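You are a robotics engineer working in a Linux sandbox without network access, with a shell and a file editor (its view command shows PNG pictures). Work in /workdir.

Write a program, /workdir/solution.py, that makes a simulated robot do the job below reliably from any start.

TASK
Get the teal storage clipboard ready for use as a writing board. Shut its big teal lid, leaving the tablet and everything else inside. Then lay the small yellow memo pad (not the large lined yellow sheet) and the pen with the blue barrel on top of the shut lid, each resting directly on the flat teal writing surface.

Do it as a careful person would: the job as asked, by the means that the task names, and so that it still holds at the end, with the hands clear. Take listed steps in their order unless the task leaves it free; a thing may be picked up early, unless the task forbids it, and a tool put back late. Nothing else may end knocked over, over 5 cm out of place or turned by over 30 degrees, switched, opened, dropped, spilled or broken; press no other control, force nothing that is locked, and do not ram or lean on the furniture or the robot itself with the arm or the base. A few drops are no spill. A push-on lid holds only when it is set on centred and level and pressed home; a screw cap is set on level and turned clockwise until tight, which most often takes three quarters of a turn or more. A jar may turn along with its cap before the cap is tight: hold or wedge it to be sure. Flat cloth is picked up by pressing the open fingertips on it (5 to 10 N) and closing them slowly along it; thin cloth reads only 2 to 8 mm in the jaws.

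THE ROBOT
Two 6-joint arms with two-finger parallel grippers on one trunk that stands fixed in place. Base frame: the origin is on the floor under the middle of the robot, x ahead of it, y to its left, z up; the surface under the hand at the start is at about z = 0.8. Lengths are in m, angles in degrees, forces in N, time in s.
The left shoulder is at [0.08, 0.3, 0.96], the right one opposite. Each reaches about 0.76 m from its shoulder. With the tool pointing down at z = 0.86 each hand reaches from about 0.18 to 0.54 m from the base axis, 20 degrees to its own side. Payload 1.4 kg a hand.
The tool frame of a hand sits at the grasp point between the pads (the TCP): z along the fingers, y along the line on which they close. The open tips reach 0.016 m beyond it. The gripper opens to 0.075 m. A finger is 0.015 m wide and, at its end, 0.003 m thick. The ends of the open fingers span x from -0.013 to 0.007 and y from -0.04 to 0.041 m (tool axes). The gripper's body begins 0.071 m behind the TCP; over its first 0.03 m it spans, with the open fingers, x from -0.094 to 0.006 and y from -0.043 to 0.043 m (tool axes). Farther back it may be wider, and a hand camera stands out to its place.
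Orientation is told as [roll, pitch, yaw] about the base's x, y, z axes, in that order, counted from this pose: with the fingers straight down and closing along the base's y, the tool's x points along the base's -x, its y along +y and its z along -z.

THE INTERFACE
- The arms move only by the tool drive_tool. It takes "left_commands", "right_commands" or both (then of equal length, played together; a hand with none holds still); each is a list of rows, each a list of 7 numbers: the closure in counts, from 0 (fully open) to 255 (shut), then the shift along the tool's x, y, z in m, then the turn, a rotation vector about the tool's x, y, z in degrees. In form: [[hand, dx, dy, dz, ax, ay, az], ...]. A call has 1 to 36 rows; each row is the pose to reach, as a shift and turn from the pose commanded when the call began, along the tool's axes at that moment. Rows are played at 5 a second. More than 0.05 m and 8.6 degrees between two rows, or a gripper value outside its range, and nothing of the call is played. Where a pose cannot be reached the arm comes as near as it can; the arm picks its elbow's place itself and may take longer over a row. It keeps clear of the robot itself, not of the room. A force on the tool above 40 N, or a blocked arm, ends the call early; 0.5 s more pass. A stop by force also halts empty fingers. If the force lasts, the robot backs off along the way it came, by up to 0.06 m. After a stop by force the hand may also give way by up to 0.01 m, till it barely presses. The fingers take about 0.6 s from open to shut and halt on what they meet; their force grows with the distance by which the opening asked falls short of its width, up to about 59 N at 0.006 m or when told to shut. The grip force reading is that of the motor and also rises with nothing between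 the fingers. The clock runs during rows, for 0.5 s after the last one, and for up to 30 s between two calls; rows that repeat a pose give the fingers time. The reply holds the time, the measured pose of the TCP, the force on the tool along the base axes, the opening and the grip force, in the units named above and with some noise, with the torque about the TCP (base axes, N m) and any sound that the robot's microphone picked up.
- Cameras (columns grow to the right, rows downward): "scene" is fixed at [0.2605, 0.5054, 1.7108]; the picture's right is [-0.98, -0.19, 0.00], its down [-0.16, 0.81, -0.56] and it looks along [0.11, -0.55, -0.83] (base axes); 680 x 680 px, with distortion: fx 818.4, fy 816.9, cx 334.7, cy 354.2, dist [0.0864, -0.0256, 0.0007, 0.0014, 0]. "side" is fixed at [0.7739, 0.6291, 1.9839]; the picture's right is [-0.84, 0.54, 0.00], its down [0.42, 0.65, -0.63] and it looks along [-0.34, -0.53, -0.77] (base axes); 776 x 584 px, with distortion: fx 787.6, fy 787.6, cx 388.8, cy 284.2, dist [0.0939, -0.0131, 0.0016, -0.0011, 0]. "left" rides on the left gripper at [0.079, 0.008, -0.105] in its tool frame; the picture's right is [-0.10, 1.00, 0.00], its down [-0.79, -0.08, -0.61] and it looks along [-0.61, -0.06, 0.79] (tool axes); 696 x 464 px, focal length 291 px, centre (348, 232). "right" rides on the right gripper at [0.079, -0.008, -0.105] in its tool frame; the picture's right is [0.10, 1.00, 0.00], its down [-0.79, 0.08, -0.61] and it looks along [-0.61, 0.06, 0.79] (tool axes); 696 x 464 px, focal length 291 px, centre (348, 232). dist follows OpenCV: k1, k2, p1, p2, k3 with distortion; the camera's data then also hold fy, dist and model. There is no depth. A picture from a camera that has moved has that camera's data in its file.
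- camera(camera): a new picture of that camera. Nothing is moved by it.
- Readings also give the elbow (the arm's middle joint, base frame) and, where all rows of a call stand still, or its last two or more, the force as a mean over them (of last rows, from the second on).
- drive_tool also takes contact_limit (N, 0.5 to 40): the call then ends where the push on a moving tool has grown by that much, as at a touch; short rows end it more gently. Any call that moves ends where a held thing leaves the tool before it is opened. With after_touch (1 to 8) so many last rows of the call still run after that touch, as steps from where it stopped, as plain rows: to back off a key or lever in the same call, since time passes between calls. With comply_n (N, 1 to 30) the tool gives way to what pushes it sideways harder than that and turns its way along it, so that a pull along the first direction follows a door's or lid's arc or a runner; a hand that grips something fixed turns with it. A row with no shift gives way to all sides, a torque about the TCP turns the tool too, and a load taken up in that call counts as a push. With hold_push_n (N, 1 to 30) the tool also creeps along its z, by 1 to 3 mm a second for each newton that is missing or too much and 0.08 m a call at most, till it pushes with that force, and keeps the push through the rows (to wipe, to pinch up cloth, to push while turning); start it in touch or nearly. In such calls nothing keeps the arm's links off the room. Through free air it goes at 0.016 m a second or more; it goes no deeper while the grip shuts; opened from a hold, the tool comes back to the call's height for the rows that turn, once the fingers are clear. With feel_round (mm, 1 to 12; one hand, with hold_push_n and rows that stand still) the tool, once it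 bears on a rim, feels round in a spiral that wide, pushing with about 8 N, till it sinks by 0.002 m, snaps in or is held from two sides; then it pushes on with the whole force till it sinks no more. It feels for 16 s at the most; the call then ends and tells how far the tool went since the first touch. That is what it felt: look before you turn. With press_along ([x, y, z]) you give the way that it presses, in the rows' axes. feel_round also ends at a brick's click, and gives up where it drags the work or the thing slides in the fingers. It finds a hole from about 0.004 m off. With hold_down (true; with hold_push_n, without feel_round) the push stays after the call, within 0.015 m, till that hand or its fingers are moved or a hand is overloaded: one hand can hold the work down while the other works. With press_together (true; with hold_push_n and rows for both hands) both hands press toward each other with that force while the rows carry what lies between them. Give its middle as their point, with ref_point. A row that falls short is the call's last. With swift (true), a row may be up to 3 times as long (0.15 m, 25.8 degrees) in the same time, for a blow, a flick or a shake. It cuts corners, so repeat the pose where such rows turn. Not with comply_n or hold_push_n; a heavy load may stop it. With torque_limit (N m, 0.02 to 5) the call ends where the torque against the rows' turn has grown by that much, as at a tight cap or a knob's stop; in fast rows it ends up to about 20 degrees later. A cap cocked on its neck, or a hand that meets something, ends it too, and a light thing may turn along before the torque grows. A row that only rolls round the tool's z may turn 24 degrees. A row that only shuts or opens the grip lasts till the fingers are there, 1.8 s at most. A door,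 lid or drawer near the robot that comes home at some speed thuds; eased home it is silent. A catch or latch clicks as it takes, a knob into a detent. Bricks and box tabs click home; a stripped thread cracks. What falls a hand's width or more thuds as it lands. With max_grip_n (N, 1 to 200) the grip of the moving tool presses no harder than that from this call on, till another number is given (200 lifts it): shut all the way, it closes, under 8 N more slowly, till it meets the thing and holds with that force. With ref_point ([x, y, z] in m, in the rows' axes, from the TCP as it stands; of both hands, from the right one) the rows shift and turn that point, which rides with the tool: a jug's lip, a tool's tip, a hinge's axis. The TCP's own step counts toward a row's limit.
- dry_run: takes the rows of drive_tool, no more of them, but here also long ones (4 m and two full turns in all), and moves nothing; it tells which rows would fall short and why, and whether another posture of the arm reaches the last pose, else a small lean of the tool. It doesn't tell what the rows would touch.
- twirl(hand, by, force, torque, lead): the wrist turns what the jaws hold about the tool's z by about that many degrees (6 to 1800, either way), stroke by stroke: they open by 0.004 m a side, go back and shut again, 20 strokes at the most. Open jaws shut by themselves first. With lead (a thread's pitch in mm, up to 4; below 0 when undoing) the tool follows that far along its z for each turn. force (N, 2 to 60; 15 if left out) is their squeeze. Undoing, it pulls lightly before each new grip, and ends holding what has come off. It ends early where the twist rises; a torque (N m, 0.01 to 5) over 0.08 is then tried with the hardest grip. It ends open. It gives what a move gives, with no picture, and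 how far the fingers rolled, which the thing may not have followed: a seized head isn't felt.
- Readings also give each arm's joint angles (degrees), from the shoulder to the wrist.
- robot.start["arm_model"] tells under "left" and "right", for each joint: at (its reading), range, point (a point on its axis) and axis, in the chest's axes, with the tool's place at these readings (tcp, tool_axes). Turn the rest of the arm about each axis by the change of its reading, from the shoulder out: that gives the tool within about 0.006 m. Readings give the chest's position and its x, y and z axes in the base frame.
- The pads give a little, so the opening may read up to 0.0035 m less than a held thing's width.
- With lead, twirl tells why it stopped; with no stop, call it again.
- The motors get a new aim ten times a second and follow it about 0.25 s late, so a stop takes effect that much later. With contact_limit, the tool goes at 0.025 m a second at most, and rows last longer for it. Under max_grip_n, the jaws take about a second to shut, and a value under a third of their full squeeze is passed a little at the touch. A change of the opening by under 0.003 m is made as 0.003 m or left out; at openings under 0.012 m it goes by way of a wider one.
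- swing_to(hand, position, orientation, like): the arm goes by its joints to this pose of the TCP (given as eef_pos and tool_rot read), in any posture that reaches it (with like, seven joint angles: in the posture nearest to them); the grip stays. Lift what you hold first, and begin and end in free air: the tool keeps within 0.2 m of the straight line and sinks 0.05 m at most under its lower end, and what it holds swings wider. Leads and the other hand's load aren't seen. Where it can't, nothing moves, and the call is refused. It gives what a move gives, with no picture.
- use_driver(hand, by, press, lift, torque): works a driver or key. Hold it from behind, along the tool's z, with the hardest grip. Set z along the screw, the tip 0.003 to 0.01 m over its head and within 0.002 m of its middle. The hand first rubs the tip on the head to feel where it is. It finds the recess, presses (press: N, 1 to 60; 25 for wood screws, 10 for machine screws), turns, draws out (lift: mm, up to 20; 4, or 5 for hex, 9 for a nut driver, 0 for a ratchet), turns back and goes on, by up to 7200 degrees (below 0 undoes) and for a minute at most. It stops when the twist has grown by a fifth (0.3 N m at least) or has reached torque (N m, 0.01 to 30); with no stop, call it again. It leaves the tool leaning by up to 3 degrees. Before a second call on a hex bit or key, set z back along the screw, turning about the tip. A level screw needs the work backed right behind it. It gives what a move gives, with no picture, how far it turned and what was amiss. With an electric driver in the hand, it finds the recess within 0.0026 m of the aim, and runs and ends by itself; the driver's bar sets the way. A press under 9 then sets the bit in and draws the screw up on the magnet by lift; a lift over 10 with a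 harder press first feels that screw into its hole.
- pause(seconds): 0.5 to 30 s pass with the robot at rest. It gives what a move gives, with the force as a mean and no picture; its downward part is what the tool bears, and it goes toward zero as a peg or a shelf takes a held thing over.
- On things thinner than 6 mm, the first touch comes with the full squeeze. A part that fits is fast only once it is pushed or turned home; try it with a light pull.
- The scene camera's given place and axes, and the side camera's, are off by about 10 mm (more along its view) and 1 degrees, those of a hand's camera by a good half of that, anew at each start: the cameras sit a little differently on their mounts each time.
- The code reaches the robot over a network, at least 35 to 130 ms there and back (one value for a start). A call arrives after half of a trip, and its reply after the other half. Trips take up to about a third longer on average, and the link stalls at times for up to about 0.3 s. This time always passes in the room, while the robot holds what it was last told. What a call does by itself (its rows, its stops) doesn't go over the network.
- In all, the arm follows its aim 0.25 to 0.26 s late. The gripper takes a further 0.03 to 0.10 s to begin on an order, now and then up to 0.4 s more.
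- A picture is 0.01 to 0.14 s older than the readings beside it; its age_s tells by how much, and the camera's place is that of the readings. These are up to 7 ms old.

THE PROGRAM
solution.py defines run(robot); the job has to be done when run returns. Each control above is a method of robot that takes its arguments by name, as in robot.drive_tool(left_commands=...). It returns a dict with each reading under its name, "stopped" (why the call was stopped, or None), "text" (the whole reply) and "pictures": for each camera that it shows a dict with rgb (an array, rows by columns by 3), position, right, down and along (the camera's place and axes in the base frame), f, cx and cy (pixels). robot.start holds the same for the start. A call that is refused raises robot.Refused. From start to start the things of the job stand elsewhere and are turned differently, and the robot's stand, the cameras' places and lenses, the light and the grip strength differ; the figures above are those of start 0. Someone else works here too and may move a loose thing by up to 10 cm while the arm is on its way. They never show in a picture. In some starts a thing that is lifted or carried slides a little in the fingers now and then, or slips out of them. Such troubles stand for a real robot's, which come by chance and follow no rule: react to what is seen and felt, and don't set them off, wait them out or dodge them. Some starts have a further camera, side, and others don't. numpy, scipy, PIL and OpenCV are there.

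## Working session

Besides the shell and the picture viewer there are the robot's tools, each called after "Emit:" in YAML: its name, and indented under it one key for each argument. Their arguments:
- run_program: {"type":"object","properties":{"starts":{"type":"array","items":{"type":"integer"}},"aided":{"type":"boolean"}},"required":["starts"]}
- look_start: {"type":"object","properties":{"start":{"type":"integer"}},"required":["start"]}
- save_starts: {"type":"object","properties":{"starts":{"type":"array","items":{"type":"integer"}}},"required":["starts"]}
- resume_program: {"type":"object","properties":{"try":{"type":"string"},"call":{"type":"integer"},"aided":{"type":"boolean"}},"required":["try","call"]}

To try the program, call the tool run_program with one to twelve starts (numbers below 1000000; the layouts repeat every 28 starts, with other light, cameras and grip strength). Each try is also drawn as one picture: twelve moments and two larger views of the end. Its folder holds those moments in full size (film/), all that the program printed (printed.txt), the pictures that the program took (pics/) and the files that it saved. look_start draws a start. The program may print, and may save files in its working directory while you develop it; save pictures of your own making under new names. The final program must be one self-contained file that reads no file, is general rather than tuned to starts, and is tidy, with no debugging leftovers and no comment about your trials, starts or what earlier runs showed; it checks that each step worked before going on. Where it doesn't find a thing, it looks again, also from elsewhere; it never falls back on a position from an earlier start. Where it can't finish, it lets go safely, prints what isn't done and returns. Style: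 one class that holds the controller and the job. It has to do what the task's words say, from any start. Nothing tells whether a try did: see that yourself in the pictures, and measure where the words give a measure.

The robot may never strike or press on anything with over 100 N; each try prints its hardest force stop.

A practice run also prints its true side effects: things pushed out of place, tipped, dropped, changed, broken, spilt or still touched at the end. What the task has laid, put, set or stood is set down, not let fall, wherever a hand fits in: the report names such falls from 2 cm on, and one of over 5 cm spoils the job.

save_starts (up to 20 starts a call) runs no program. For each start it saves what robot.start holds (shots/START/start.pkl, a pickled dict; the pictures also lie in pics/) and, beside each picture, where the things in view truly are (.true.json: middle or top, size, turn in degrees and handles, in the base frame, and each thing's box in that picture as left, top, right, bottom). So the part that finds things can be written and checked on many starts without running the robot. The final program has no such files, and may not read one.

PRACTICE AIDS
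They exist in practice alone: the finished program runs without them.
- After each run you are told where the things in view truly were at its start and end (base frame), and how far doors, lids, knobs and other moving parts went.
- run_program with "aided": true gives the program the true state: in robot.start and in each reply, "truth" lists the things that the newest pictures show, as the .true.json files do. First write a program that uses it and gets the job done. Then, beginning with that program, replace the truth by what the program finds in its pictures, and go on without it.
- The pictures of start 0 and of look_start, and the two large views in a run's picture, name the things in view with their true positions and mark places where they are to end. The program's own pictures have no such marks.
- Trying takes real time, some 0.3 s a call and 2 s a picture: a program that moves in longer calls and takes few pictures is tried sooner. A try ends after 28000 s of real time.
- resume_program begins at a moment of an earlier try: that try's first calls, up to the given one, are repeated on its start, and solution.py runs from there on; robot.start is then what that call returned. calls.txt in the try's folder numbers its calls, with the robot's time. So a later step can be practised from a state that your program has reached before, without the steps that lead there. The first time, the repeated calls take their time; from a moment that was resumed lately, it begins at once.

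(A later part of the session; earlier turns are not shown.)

View /workdir/dev/m0.png

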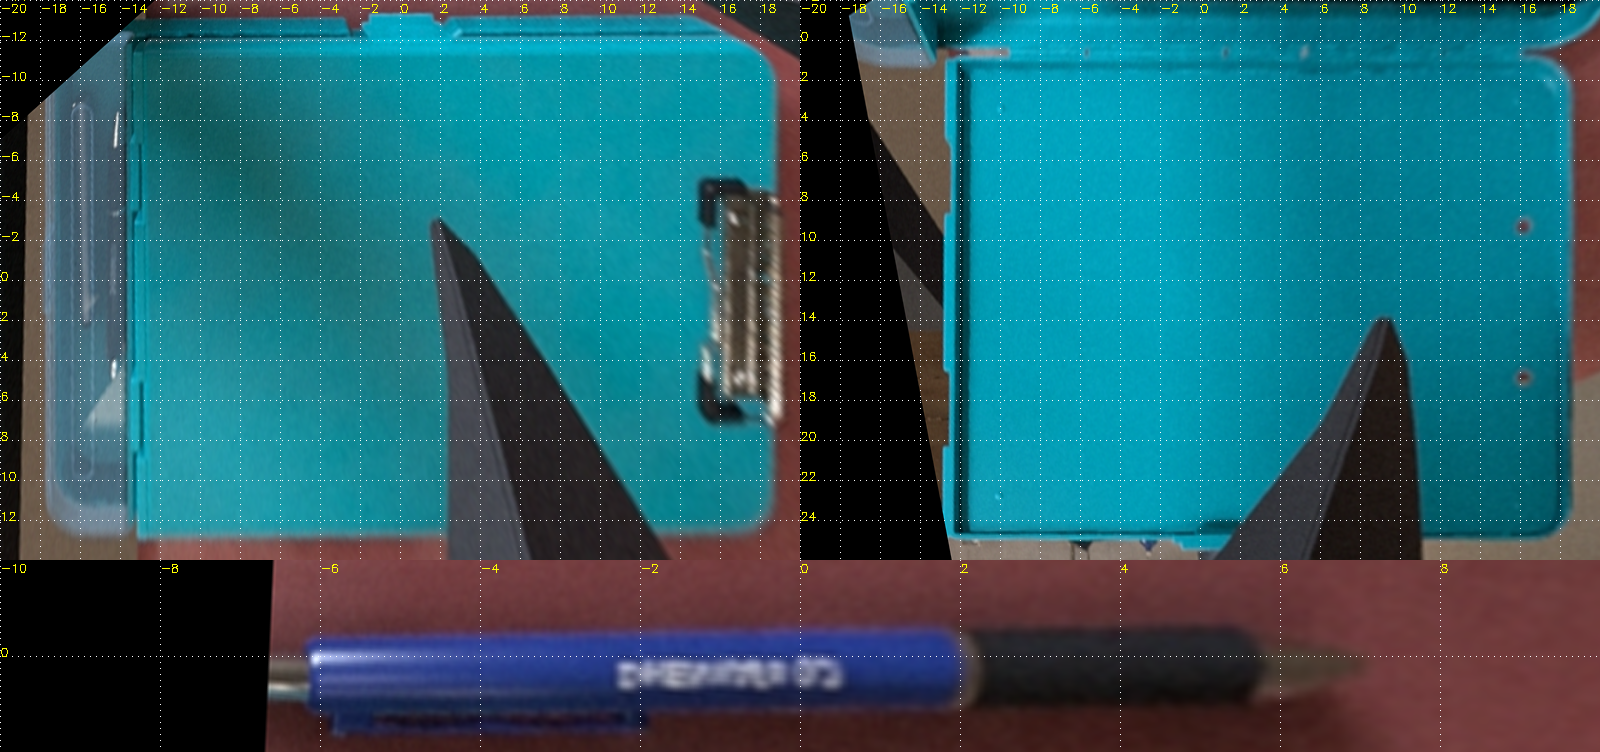

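```bash
cd /workdir && ls -la . dev runs shots | head -100 && cat dev/kin.py dev/exbase.py
```

```text
.:
total 36
drwxr-xr-x  7 agent agent 4096 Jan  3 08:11 .
drwxr-xr-x 22 root  root  4096 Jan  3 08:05 ..
drwxr-xr-x  2 agent agent 4096 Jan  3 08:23 dev
drwxr-xr-x  2 agent agent 4096 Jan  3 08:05 pics
drwxr-xr-x 10 agent agent 4096 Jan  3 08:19 runs
drwxr-xr-x 16 agent agent 4096 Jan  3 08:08 shots
-rw-r--r--  1 agent agent 8062 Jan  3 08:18 solution.py
drwxr-xr-x  3 agent agent 4096 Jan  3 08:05 start0

dev:
total 20532
drwxr-xr-x 2 agent agent     4096 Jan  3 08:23 .
drwxr-xr-x 7 agent agent     4096 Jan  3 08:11 ..
-rw-r--r-- 1 agent agent     2545 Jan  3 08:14 ba.py
-rw-r--r-- 1 agent agent     3179 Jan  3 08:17 ba2.py
-rw-r--r-- 1 agent agent     2301 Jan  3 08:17 ba3.py
-rw-r--r-- 1 agent agent     2490 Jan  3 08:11 exbase.py
-rw-r--r-- 1 agent agent     3280 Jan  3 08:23 geom.py
-rw-r--r-- 1 agent agent     1924 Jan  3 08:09 kin.py
-rw-r--r-- 1 agent agent     1218 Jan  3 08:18 lidreach.py
-rw-r--r-- 1 agent agent  1164139 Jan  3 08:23 m0.png
-rw-r--r-- 1 agent agent   741327 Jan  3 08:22 m1.png
-rw-r--r-- 1 agent agent    12727 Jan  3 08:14 o.txt
-rw-r--r-- 1 agent agent     2173 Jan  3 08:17 o1.txt
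-rw-r--r-- 1 agent agent     1428 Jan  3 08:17 o2.txt
-rw-r--r-- 1 agent agent 19043275 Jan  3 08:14 poses.pkl
-rw-r--r-- 1 agent agent      832 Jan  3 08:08 summ.py
-rw-r--r-- 1 agent agent     3852 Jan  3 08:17 truepose.py

runs:
total 40
drwxr-xr-x 10 agent agent 4096 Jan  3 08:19 .
drwxr-xr-x  7 agent agent 4096 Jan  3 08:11 ..
drwxr-xr-x  4 agent agent 4096 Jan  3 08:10 002_start0
drwxr-xr-x  4 agent agent 4096 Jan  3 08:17 003_start0
drwxr-xr-x  4 agent agent 4096 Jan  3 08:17 003_start6
drwxr-xr-x  4 agent agent 4096 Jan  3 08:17 003_start8
drwxr-xr-x  4 agent agent 4096 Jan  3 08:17 003_start9
drwxr-xr-x  4 agent agent 4096 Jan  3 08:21 004_start0
drwxr-xr-x  4 agent agent 4096 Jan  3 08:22 004_start11
drwxr-xr-x  4 agent agent 4096 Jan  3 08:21 004_start2

shots:
total 64
drwxr-xr-x 16 agent agent 4096 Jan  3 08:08 .
drwxr-xr-x  7 agent agent 4096 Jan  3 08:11 ..
drwxr-xr-x  3 agent agent 4096 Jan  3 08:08 0
drwxr-xr-x  3 agent agent 4096 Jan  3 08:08 1
drwxr-xr-x  3 agent agent 4096 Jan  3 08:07 10
drwxr-xr-x  3 agent agent 4096 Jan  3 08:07 11
drwxr-xr-x  3 agent agent 4096 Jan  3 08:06 12
drwxr-xr-x  3 agent agent 4096 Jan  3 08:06 13
drwxr-xr-x  3 agent agent 4096 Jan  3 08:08 2
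drwxr-xr-x  3 agent agent 4096 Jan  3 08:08 3
drwxr-xr-x  3 agent agent 4096 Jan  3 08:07 4
drwxr-xr-x  3 agent agent 4096 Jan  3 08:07 5
drwxr-xr-x  3 agent agent 4096 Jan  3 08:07 6
drwxr-xr-x  3 agent agent 4096 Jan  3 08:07 7
drwxr-xr-x  3 agent agent 4096 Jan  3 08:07 8
drwxr-xr-x  3 agent agent 4096 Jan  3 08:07 9
import numpy as np, pickle
from scipy.spatial.transform import Rotation as Rot
from scipy.optimize import least_squares
DOWN=np.diag([-1.,1.,-1.])
def rpy(r): return Rot.from_euler('xyz',r,degrees=True).as_matrix()@DOWN
def rv(v): return Rot.from_rotvec(v).as_matrix()
class Arm:
    def __init__(s,start,hand):
        m=start['arm_model'][hand]; c=np.array(start['chest position'])
        s.at=np.array(m['at']); s.rng=np.array(m['range']); s.pt=np.array(m['point'])+c; s.ax=np.array(m['axis'])
        s.tcp=np.array(m['tcp'])+c; s.R=np.array(m['tool_axes']).T
    def fk(s,q,joints=False):
        R=np.eye(3);t=np.zeros(3);J=[]
        for i in range(7):
            J.append((R@s.pt[i]+t,R@s.ax[i]))
            Ri=rv(s.ax[i]*np.radians(q[i]-s.at[i]))
            t=t+R@(s.pt[i]-Ri@s.pt[i]);R=R@Ri
        if joints: return R@s.tcp+t,R@s.R,J
        return R@s.tcp+t,R@s.R
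    def ik(s,p,R,q0=None):
        q=np.array(s.at if q0 is None else q0,float)
        for it in range(60):
            pp,RR,J=s.fk(q,True)
            e=np.r_[p-pp,0.3*Rot.from_matrix(R@RR.T).as_rotvec()]
            if np.linalg.norm(e)<1e-4: break
            A=np.array([np.r_[np.cross(a,pp-o),0.3*a] for o,a in J]).T
            d=np.degrees(A.T@np.linalg.solve(A@A.T+1e-4*np.eye(6),e))
            d*=min(1,20/np.abs(d).max())
            q=np.clip(q+d,s.rng[:,0],s.rng[:,1])
        return q,np.linalg.norm(e)
if __name__=='__main__':
    np.set_printoptions(precision=3,suppress=True,linewidth=200)
    st=pickle.load(open('shots/0/start.pkl','rb'))
    a=Arm(st,'right')
    print(a.fk(a.at), rpy(st['right_tool_rot']))
    for x in [.25,.3,.4,.5,.55,.6,.65,.7]:
        for yaw in [0,90]:
            for tilt in [0,5,10,15,20,25,30,35,40,45,50]:
                R=rv([0,-np.radians(tilt),0])@rpy([0,0,yaw])
                q,e=a.ik(np.array([x,-.3,.815]),R)
                if e<1e-3:
                    print(x,yaw,tilt,q);break
import numpy as np, pickle, time
from scipy.spatial.transform import Rotation as Rot
np.set_printoptions(precision=4,suppress=True,linewidth=200)
DOWN=np.diag([-1.,1.,-1.])
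def rpy(r): return Rot.from_euler('xyz',r,degrees=True).as_matrix()@DOWN
def rv(v): return Rot.from_rotvec(v).as_matrix()
def unit(v): v=np.asarray(v,float); return v/np.linalg.norm(v)
def frame(z,y):
    z=unit(z); y=np.asarray(y,float); y=unit(y-z*(y@z)); return np.c_[np.cross(y,z),y,z]
class X:
    def __init__(s,robot):
        s.r=robot; s.last=robot.start; s.log=[]
        s.cmd={h:s.pose(h) for h in('left','right')}; s.g={'left':0,'right':0}
        s.rec('start',robot.start)
    def pose(s,h): return np.array(s.last[h+'_eef_pos']),rpy(s.last[h+'_tool_rot'])
    def rec(s,tag,rep):
        d={k:v for k,v in rep.items() if k!='pictures'}
        d['tag']=tag; d['cmd']=dict(s.cmd)
        if tag.startswith('cam') or tag=='start': d['pictures']={c:dict(p) for c,p in rep['pictures'].items()}
        s.log.append(d)
    def cam(s,c,tag=''):
        rep=s.r.camera(camera=c); s.rec('cam '+tag,rep); s.log[-1]['readings']={k:v for k,v in s.last.items() if k not in('pictures','truth')}; return rep
    def truth(s,rep,name): return [t for t in rep.get('truth',[]) if t['name']==name]
    def go(s,h,way,g=None,step=0.03,turn=7,hold=0,tag='',**kw):
        if g is not None: s.g[h]=g
        p0,R0=s.cmd[h]; rows=[]; p,R=p0,R0
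        for p1,R1 in way:
            p1=np.array(p1,float); w=Rot.from_matrix(R.T@R1).as_rotvec()
            n=max(1,int(np.ceil(max(np.linalg.norm(p1-p)/step,np.degrees(np.linalg.norm(w))/turn))))
            for i in range(1,n+1):
                rows.append([s.g[h]]+list(R0.T@(p+(p1-p)*i/n-p0))+list(Rot.from_matrix(R0.T@R@rv(w*i/n)).as_rotvec(degrees=True)))
            p,R=p1,R1
        rows+= [rows[-1]]*hold
        rows=[[float(v) for v in r] for r in rows]
        t=time.time()
        rep=s.r.drive_tool(**{h+'_commands':rows},**kw); s.last=rep; s.cmd[h]=(p,R); s.rec('go '+tag,rep)
        pm,Rm=s.pose(h)
        print(tag,h,'t',rep['t'],'n',len(rows),'cmd',p,'err',(pm-p)*1000,Rot.from_matrix(Rm@R.T).as_rotvec(degrees=True).round(1),'F',rep[h+'_ft_force'],'gap',rep[h+'_finger_gap'],rep['stopped'],'%.1fs'%(time.time()-t))
        extra=[l for l in rep['text'].split('\n') if not l.startswith(('left_','right_','left j','right j','chest','t:'))]
        if extra: print('    ',extra)
        return rep
    def save(s): pickle.dump(s.log,open('log.pkl','wb'))
```

```bash
cd /workdir && cat solution.py | sed -n 95,260p; cat dev/ba3.py
```

```text
            if 'click' in rep['text'] or rep['right_ft_force'][2]>27: break
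        state()
        x.go(H,[(p+[0,0,.06],R)],tag='up'); x.go(H,[((.42,-.25,.97),rpy([0,0,0]))],g=0,tag='P6'); x.cam(H,'P6')
        for name,spot,g in(('memo pad',(-.055,-.03),0),('blue ballpoint pen',(.055,0),130)):
            rep=state(); t=[t for t in x.truth(rep,name) if t['centre'][2]<.806][0]
            p=np.array(t['centre']);p[2]=.8;best=None
            for flip in(0,180):
                for lean in(0,10,20,30,-10):
                    for roll in(0,5,-5,10,-10,15,-15,20,-20):
                        R=rpy([roll,-lean,t['yaw']+flip]);q,e=arm.ik(p-.016*R[:,2],R);q2,e2=arm.ik(p-.016*R[:,2]+[0,0,.06],R,q)
                        if max(e,e2)<1e-3 and min(margin(q),margin(q2))>4 and q2[3]>22:
                            cost=abs(lean)+3*abs(roll)+.1*abs(q[6])
                            if best is None or cost<best[0]: best=(cost,R,lean,roll,q)
            R=best[1];x.out(name,best[2:]);p=p-.016*R[:,2]
            x.go(H,[(p+[0,0,.06],R)],g=g,tag='hover'); x.cam(H,'hover')
            x.go(H,[(p+[0,0,.03],R)],step=.01,hold=1,tag='low'); rep=x.cam(H,'low')
            t2=x.truth(rep,name)
            if not t2 or np.linalg.norm(np.array(t2[0]['centre'])-t['centre'])>.005: x.out('moved',t2); x.go(H,[(p+[0,0,.06],R),((.42,-.25,.97),rpy([0,0,0]))],g=0,tag='P6'); continue
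            lag=x.cmd[H][0]-x.pose(H)[0]
            x.go(H,[(p+lag+[0,0,.015],R)],step=.005,hold=1,tag='low2');lag=x.cmd[H][0]-x.pose(H)[0]
            x.go(H,[(p+lag-[0,0,.007],R)],step=.005,hold=1,tag='down'); x.out('   at',x.pose(H)[0]-p); x.cam(H,'down')
            x.go(H,[(p+lag+[0,0,.003],R)],tag='ease')
            rep=x.go(H,[x.cmd[H]],g=255,hold=3,tag='grip',max_grip_n=20); x.out('   at',x.pose(H)[0]-p,rep['right_gripper_force']); x.cam(H,'grip')
            x.go(H,[(p+[0,0,.055],R)],step=.012,tag='lift'); x.cam(H,'lift'); state()
            az=np.arctan2(p[1]+.3,p[0]-.06);g2=c+[*spot,.028];R=rv([0,0,np.arctan2(g2[1]+.3,g2[0]-.06)-az])@R;p=g2-.016*R[:,2]
            x.go(H,[(p+[0,0,.027],R)],step=.02,tag='carry'); x.cam(H,'carry')
            x.go(H,[(p-[0,0,.012],R)],step=.005,hold=1,tag='set'); x.cam(H,'set'); state()
            x.go(H,[(p,R)],tag='ease')
            x.go(H,[x.cmd[H]],g=g,hold=2,tag='open')
            x.go(H,[(p+[0,0,.06],R)],step=.012,tag='lift'); x.cam(H,'left'); state()
            x.go(H,[((.42,-.25,.97),rpy([0,0,0]))],g=0,tag='P6')
        x.cam('scene')
    finally: x.save()
from ba2 import *
from scipy.sparse import lil_matrix
SZ=dict(jp=(6,3),d=(3,20),mr=(3,.4),mp=(3,5),form=(5,1),pad=(2,1),bias=(2,1),flex=(3,3),f=(1,1))
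def solve(V,pc,fc,keys,arm,nz):
    def un(x):
        o={k:np.zeros(n) for k,(n,s) in SZ.items()};i=0
        for k in keys: o[k]=x[i:i+SZ[k][0]];i+=SZ[k][0]
        o['n']=x[i:].reshape(-1,6)
        return o
    sd=np.concatenate([[SZ[k][1]]*SZ[k][0] for k in keys]+[[nz]*6*len(V)])
    def pose(m,q,B,n):
        lever=-B[1:4,2]-np.array([.33,.2,-.04])
        return arm.fk(q+np.insert(m['jp']+n+np.r_[0,m['flex']*lever,0,0],2,0))
    F0=[arm.fk(v[0]) for v in V]
    def one(m,i):
        q,p,pt,Rt,A,B,(P,U,N,k),r=V[i];Rm=MR@rv(np.radians(m['mr'])).T;Rf=rv([0,0,np.radians(m['form'][2])]).T
        p1,R1=pose(m,q,B,m['n'][i]);p0,R0=F0[i]
        R=R1@R0.T@Rt;t=pt+p1-p0+m['d']/1000
        C,o=Rm@R.T,t+R@(MOUNT+m['mp']/1000)
        P=P.copy()
        P[k]=pc+(P[k]-pc)*[1+m['pad'][0]/100,1+m['pad'][0]/100,1]+[0,0,m['pad'][1]/1000]
        P[~k]=fc+((P[~k]-fc)@Rf)*[1+m['form'][3]/100,1+m['form'][4]/100,1]+np.r_[m['form'][:2],0]/1000
        c=(P-o)@C.T;n=c[:,:2]/c[:,2:]
        u=n*p['f']*(1+m['f']/100)+[p['cx'],p['cy']]-.5
        return ((u-U)*N).sum(1)+np.where(k,*m['bias'])
    x=np.zeros(len(sd));ng=len(sd)-6*len(V)
    for it in range(8):
        H=np.diag(1/sd**2);g=x/sd**2;cost=0;med=[]
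        for i in range(len(V)):
            r=one(un(x),i);idx=list(range(ng))+list(range(ng+6*i,ng+6*i+6));J=[]
            for j in idx:
                y=x.copy();y[j]+=1e-4;J.append((one(un(y),i)-r)/1e-4)
            J=np.array(J).T;s=.5 if it>2 else 5;w=1/(1+(r/s)**2)
            H[np.ix_(idx,idx)]+=J.T@(J*w[:,None]);g[idx]+=J.T@(w*r);med.append(np.median(abs(r)))
        x-=np.linalg.solve(H,g)
    m=un(x);print('  med %.2f max %.2f'%(np.median(med),max(med)),*[f'{k}={m[k].round(1)}' for k in keys],'nsd',m['n'].std(0))
    return m,pose
for run in sys.argv[1:]:
    D=pickle.load(open(run+'/V.pkl','rb'));print(run);arm=Arm(pickle.load(open(run+'/log.pkl','rb'))[0],'right')
    b=['jp','d','mr','mp','form','pad','bias']
    solve(*D,b,arm,.1)
    m,pose=solve(*D,b+['flex'],arm,.1)
    print('   tcp err',*[((pose(m,v[0],v[5],0)[0]-arm.fk(v[0])[0])*1000+m['d']).round(0) for v in D[0]])
    if run[-1]=='6': print(m['n'].T)
```

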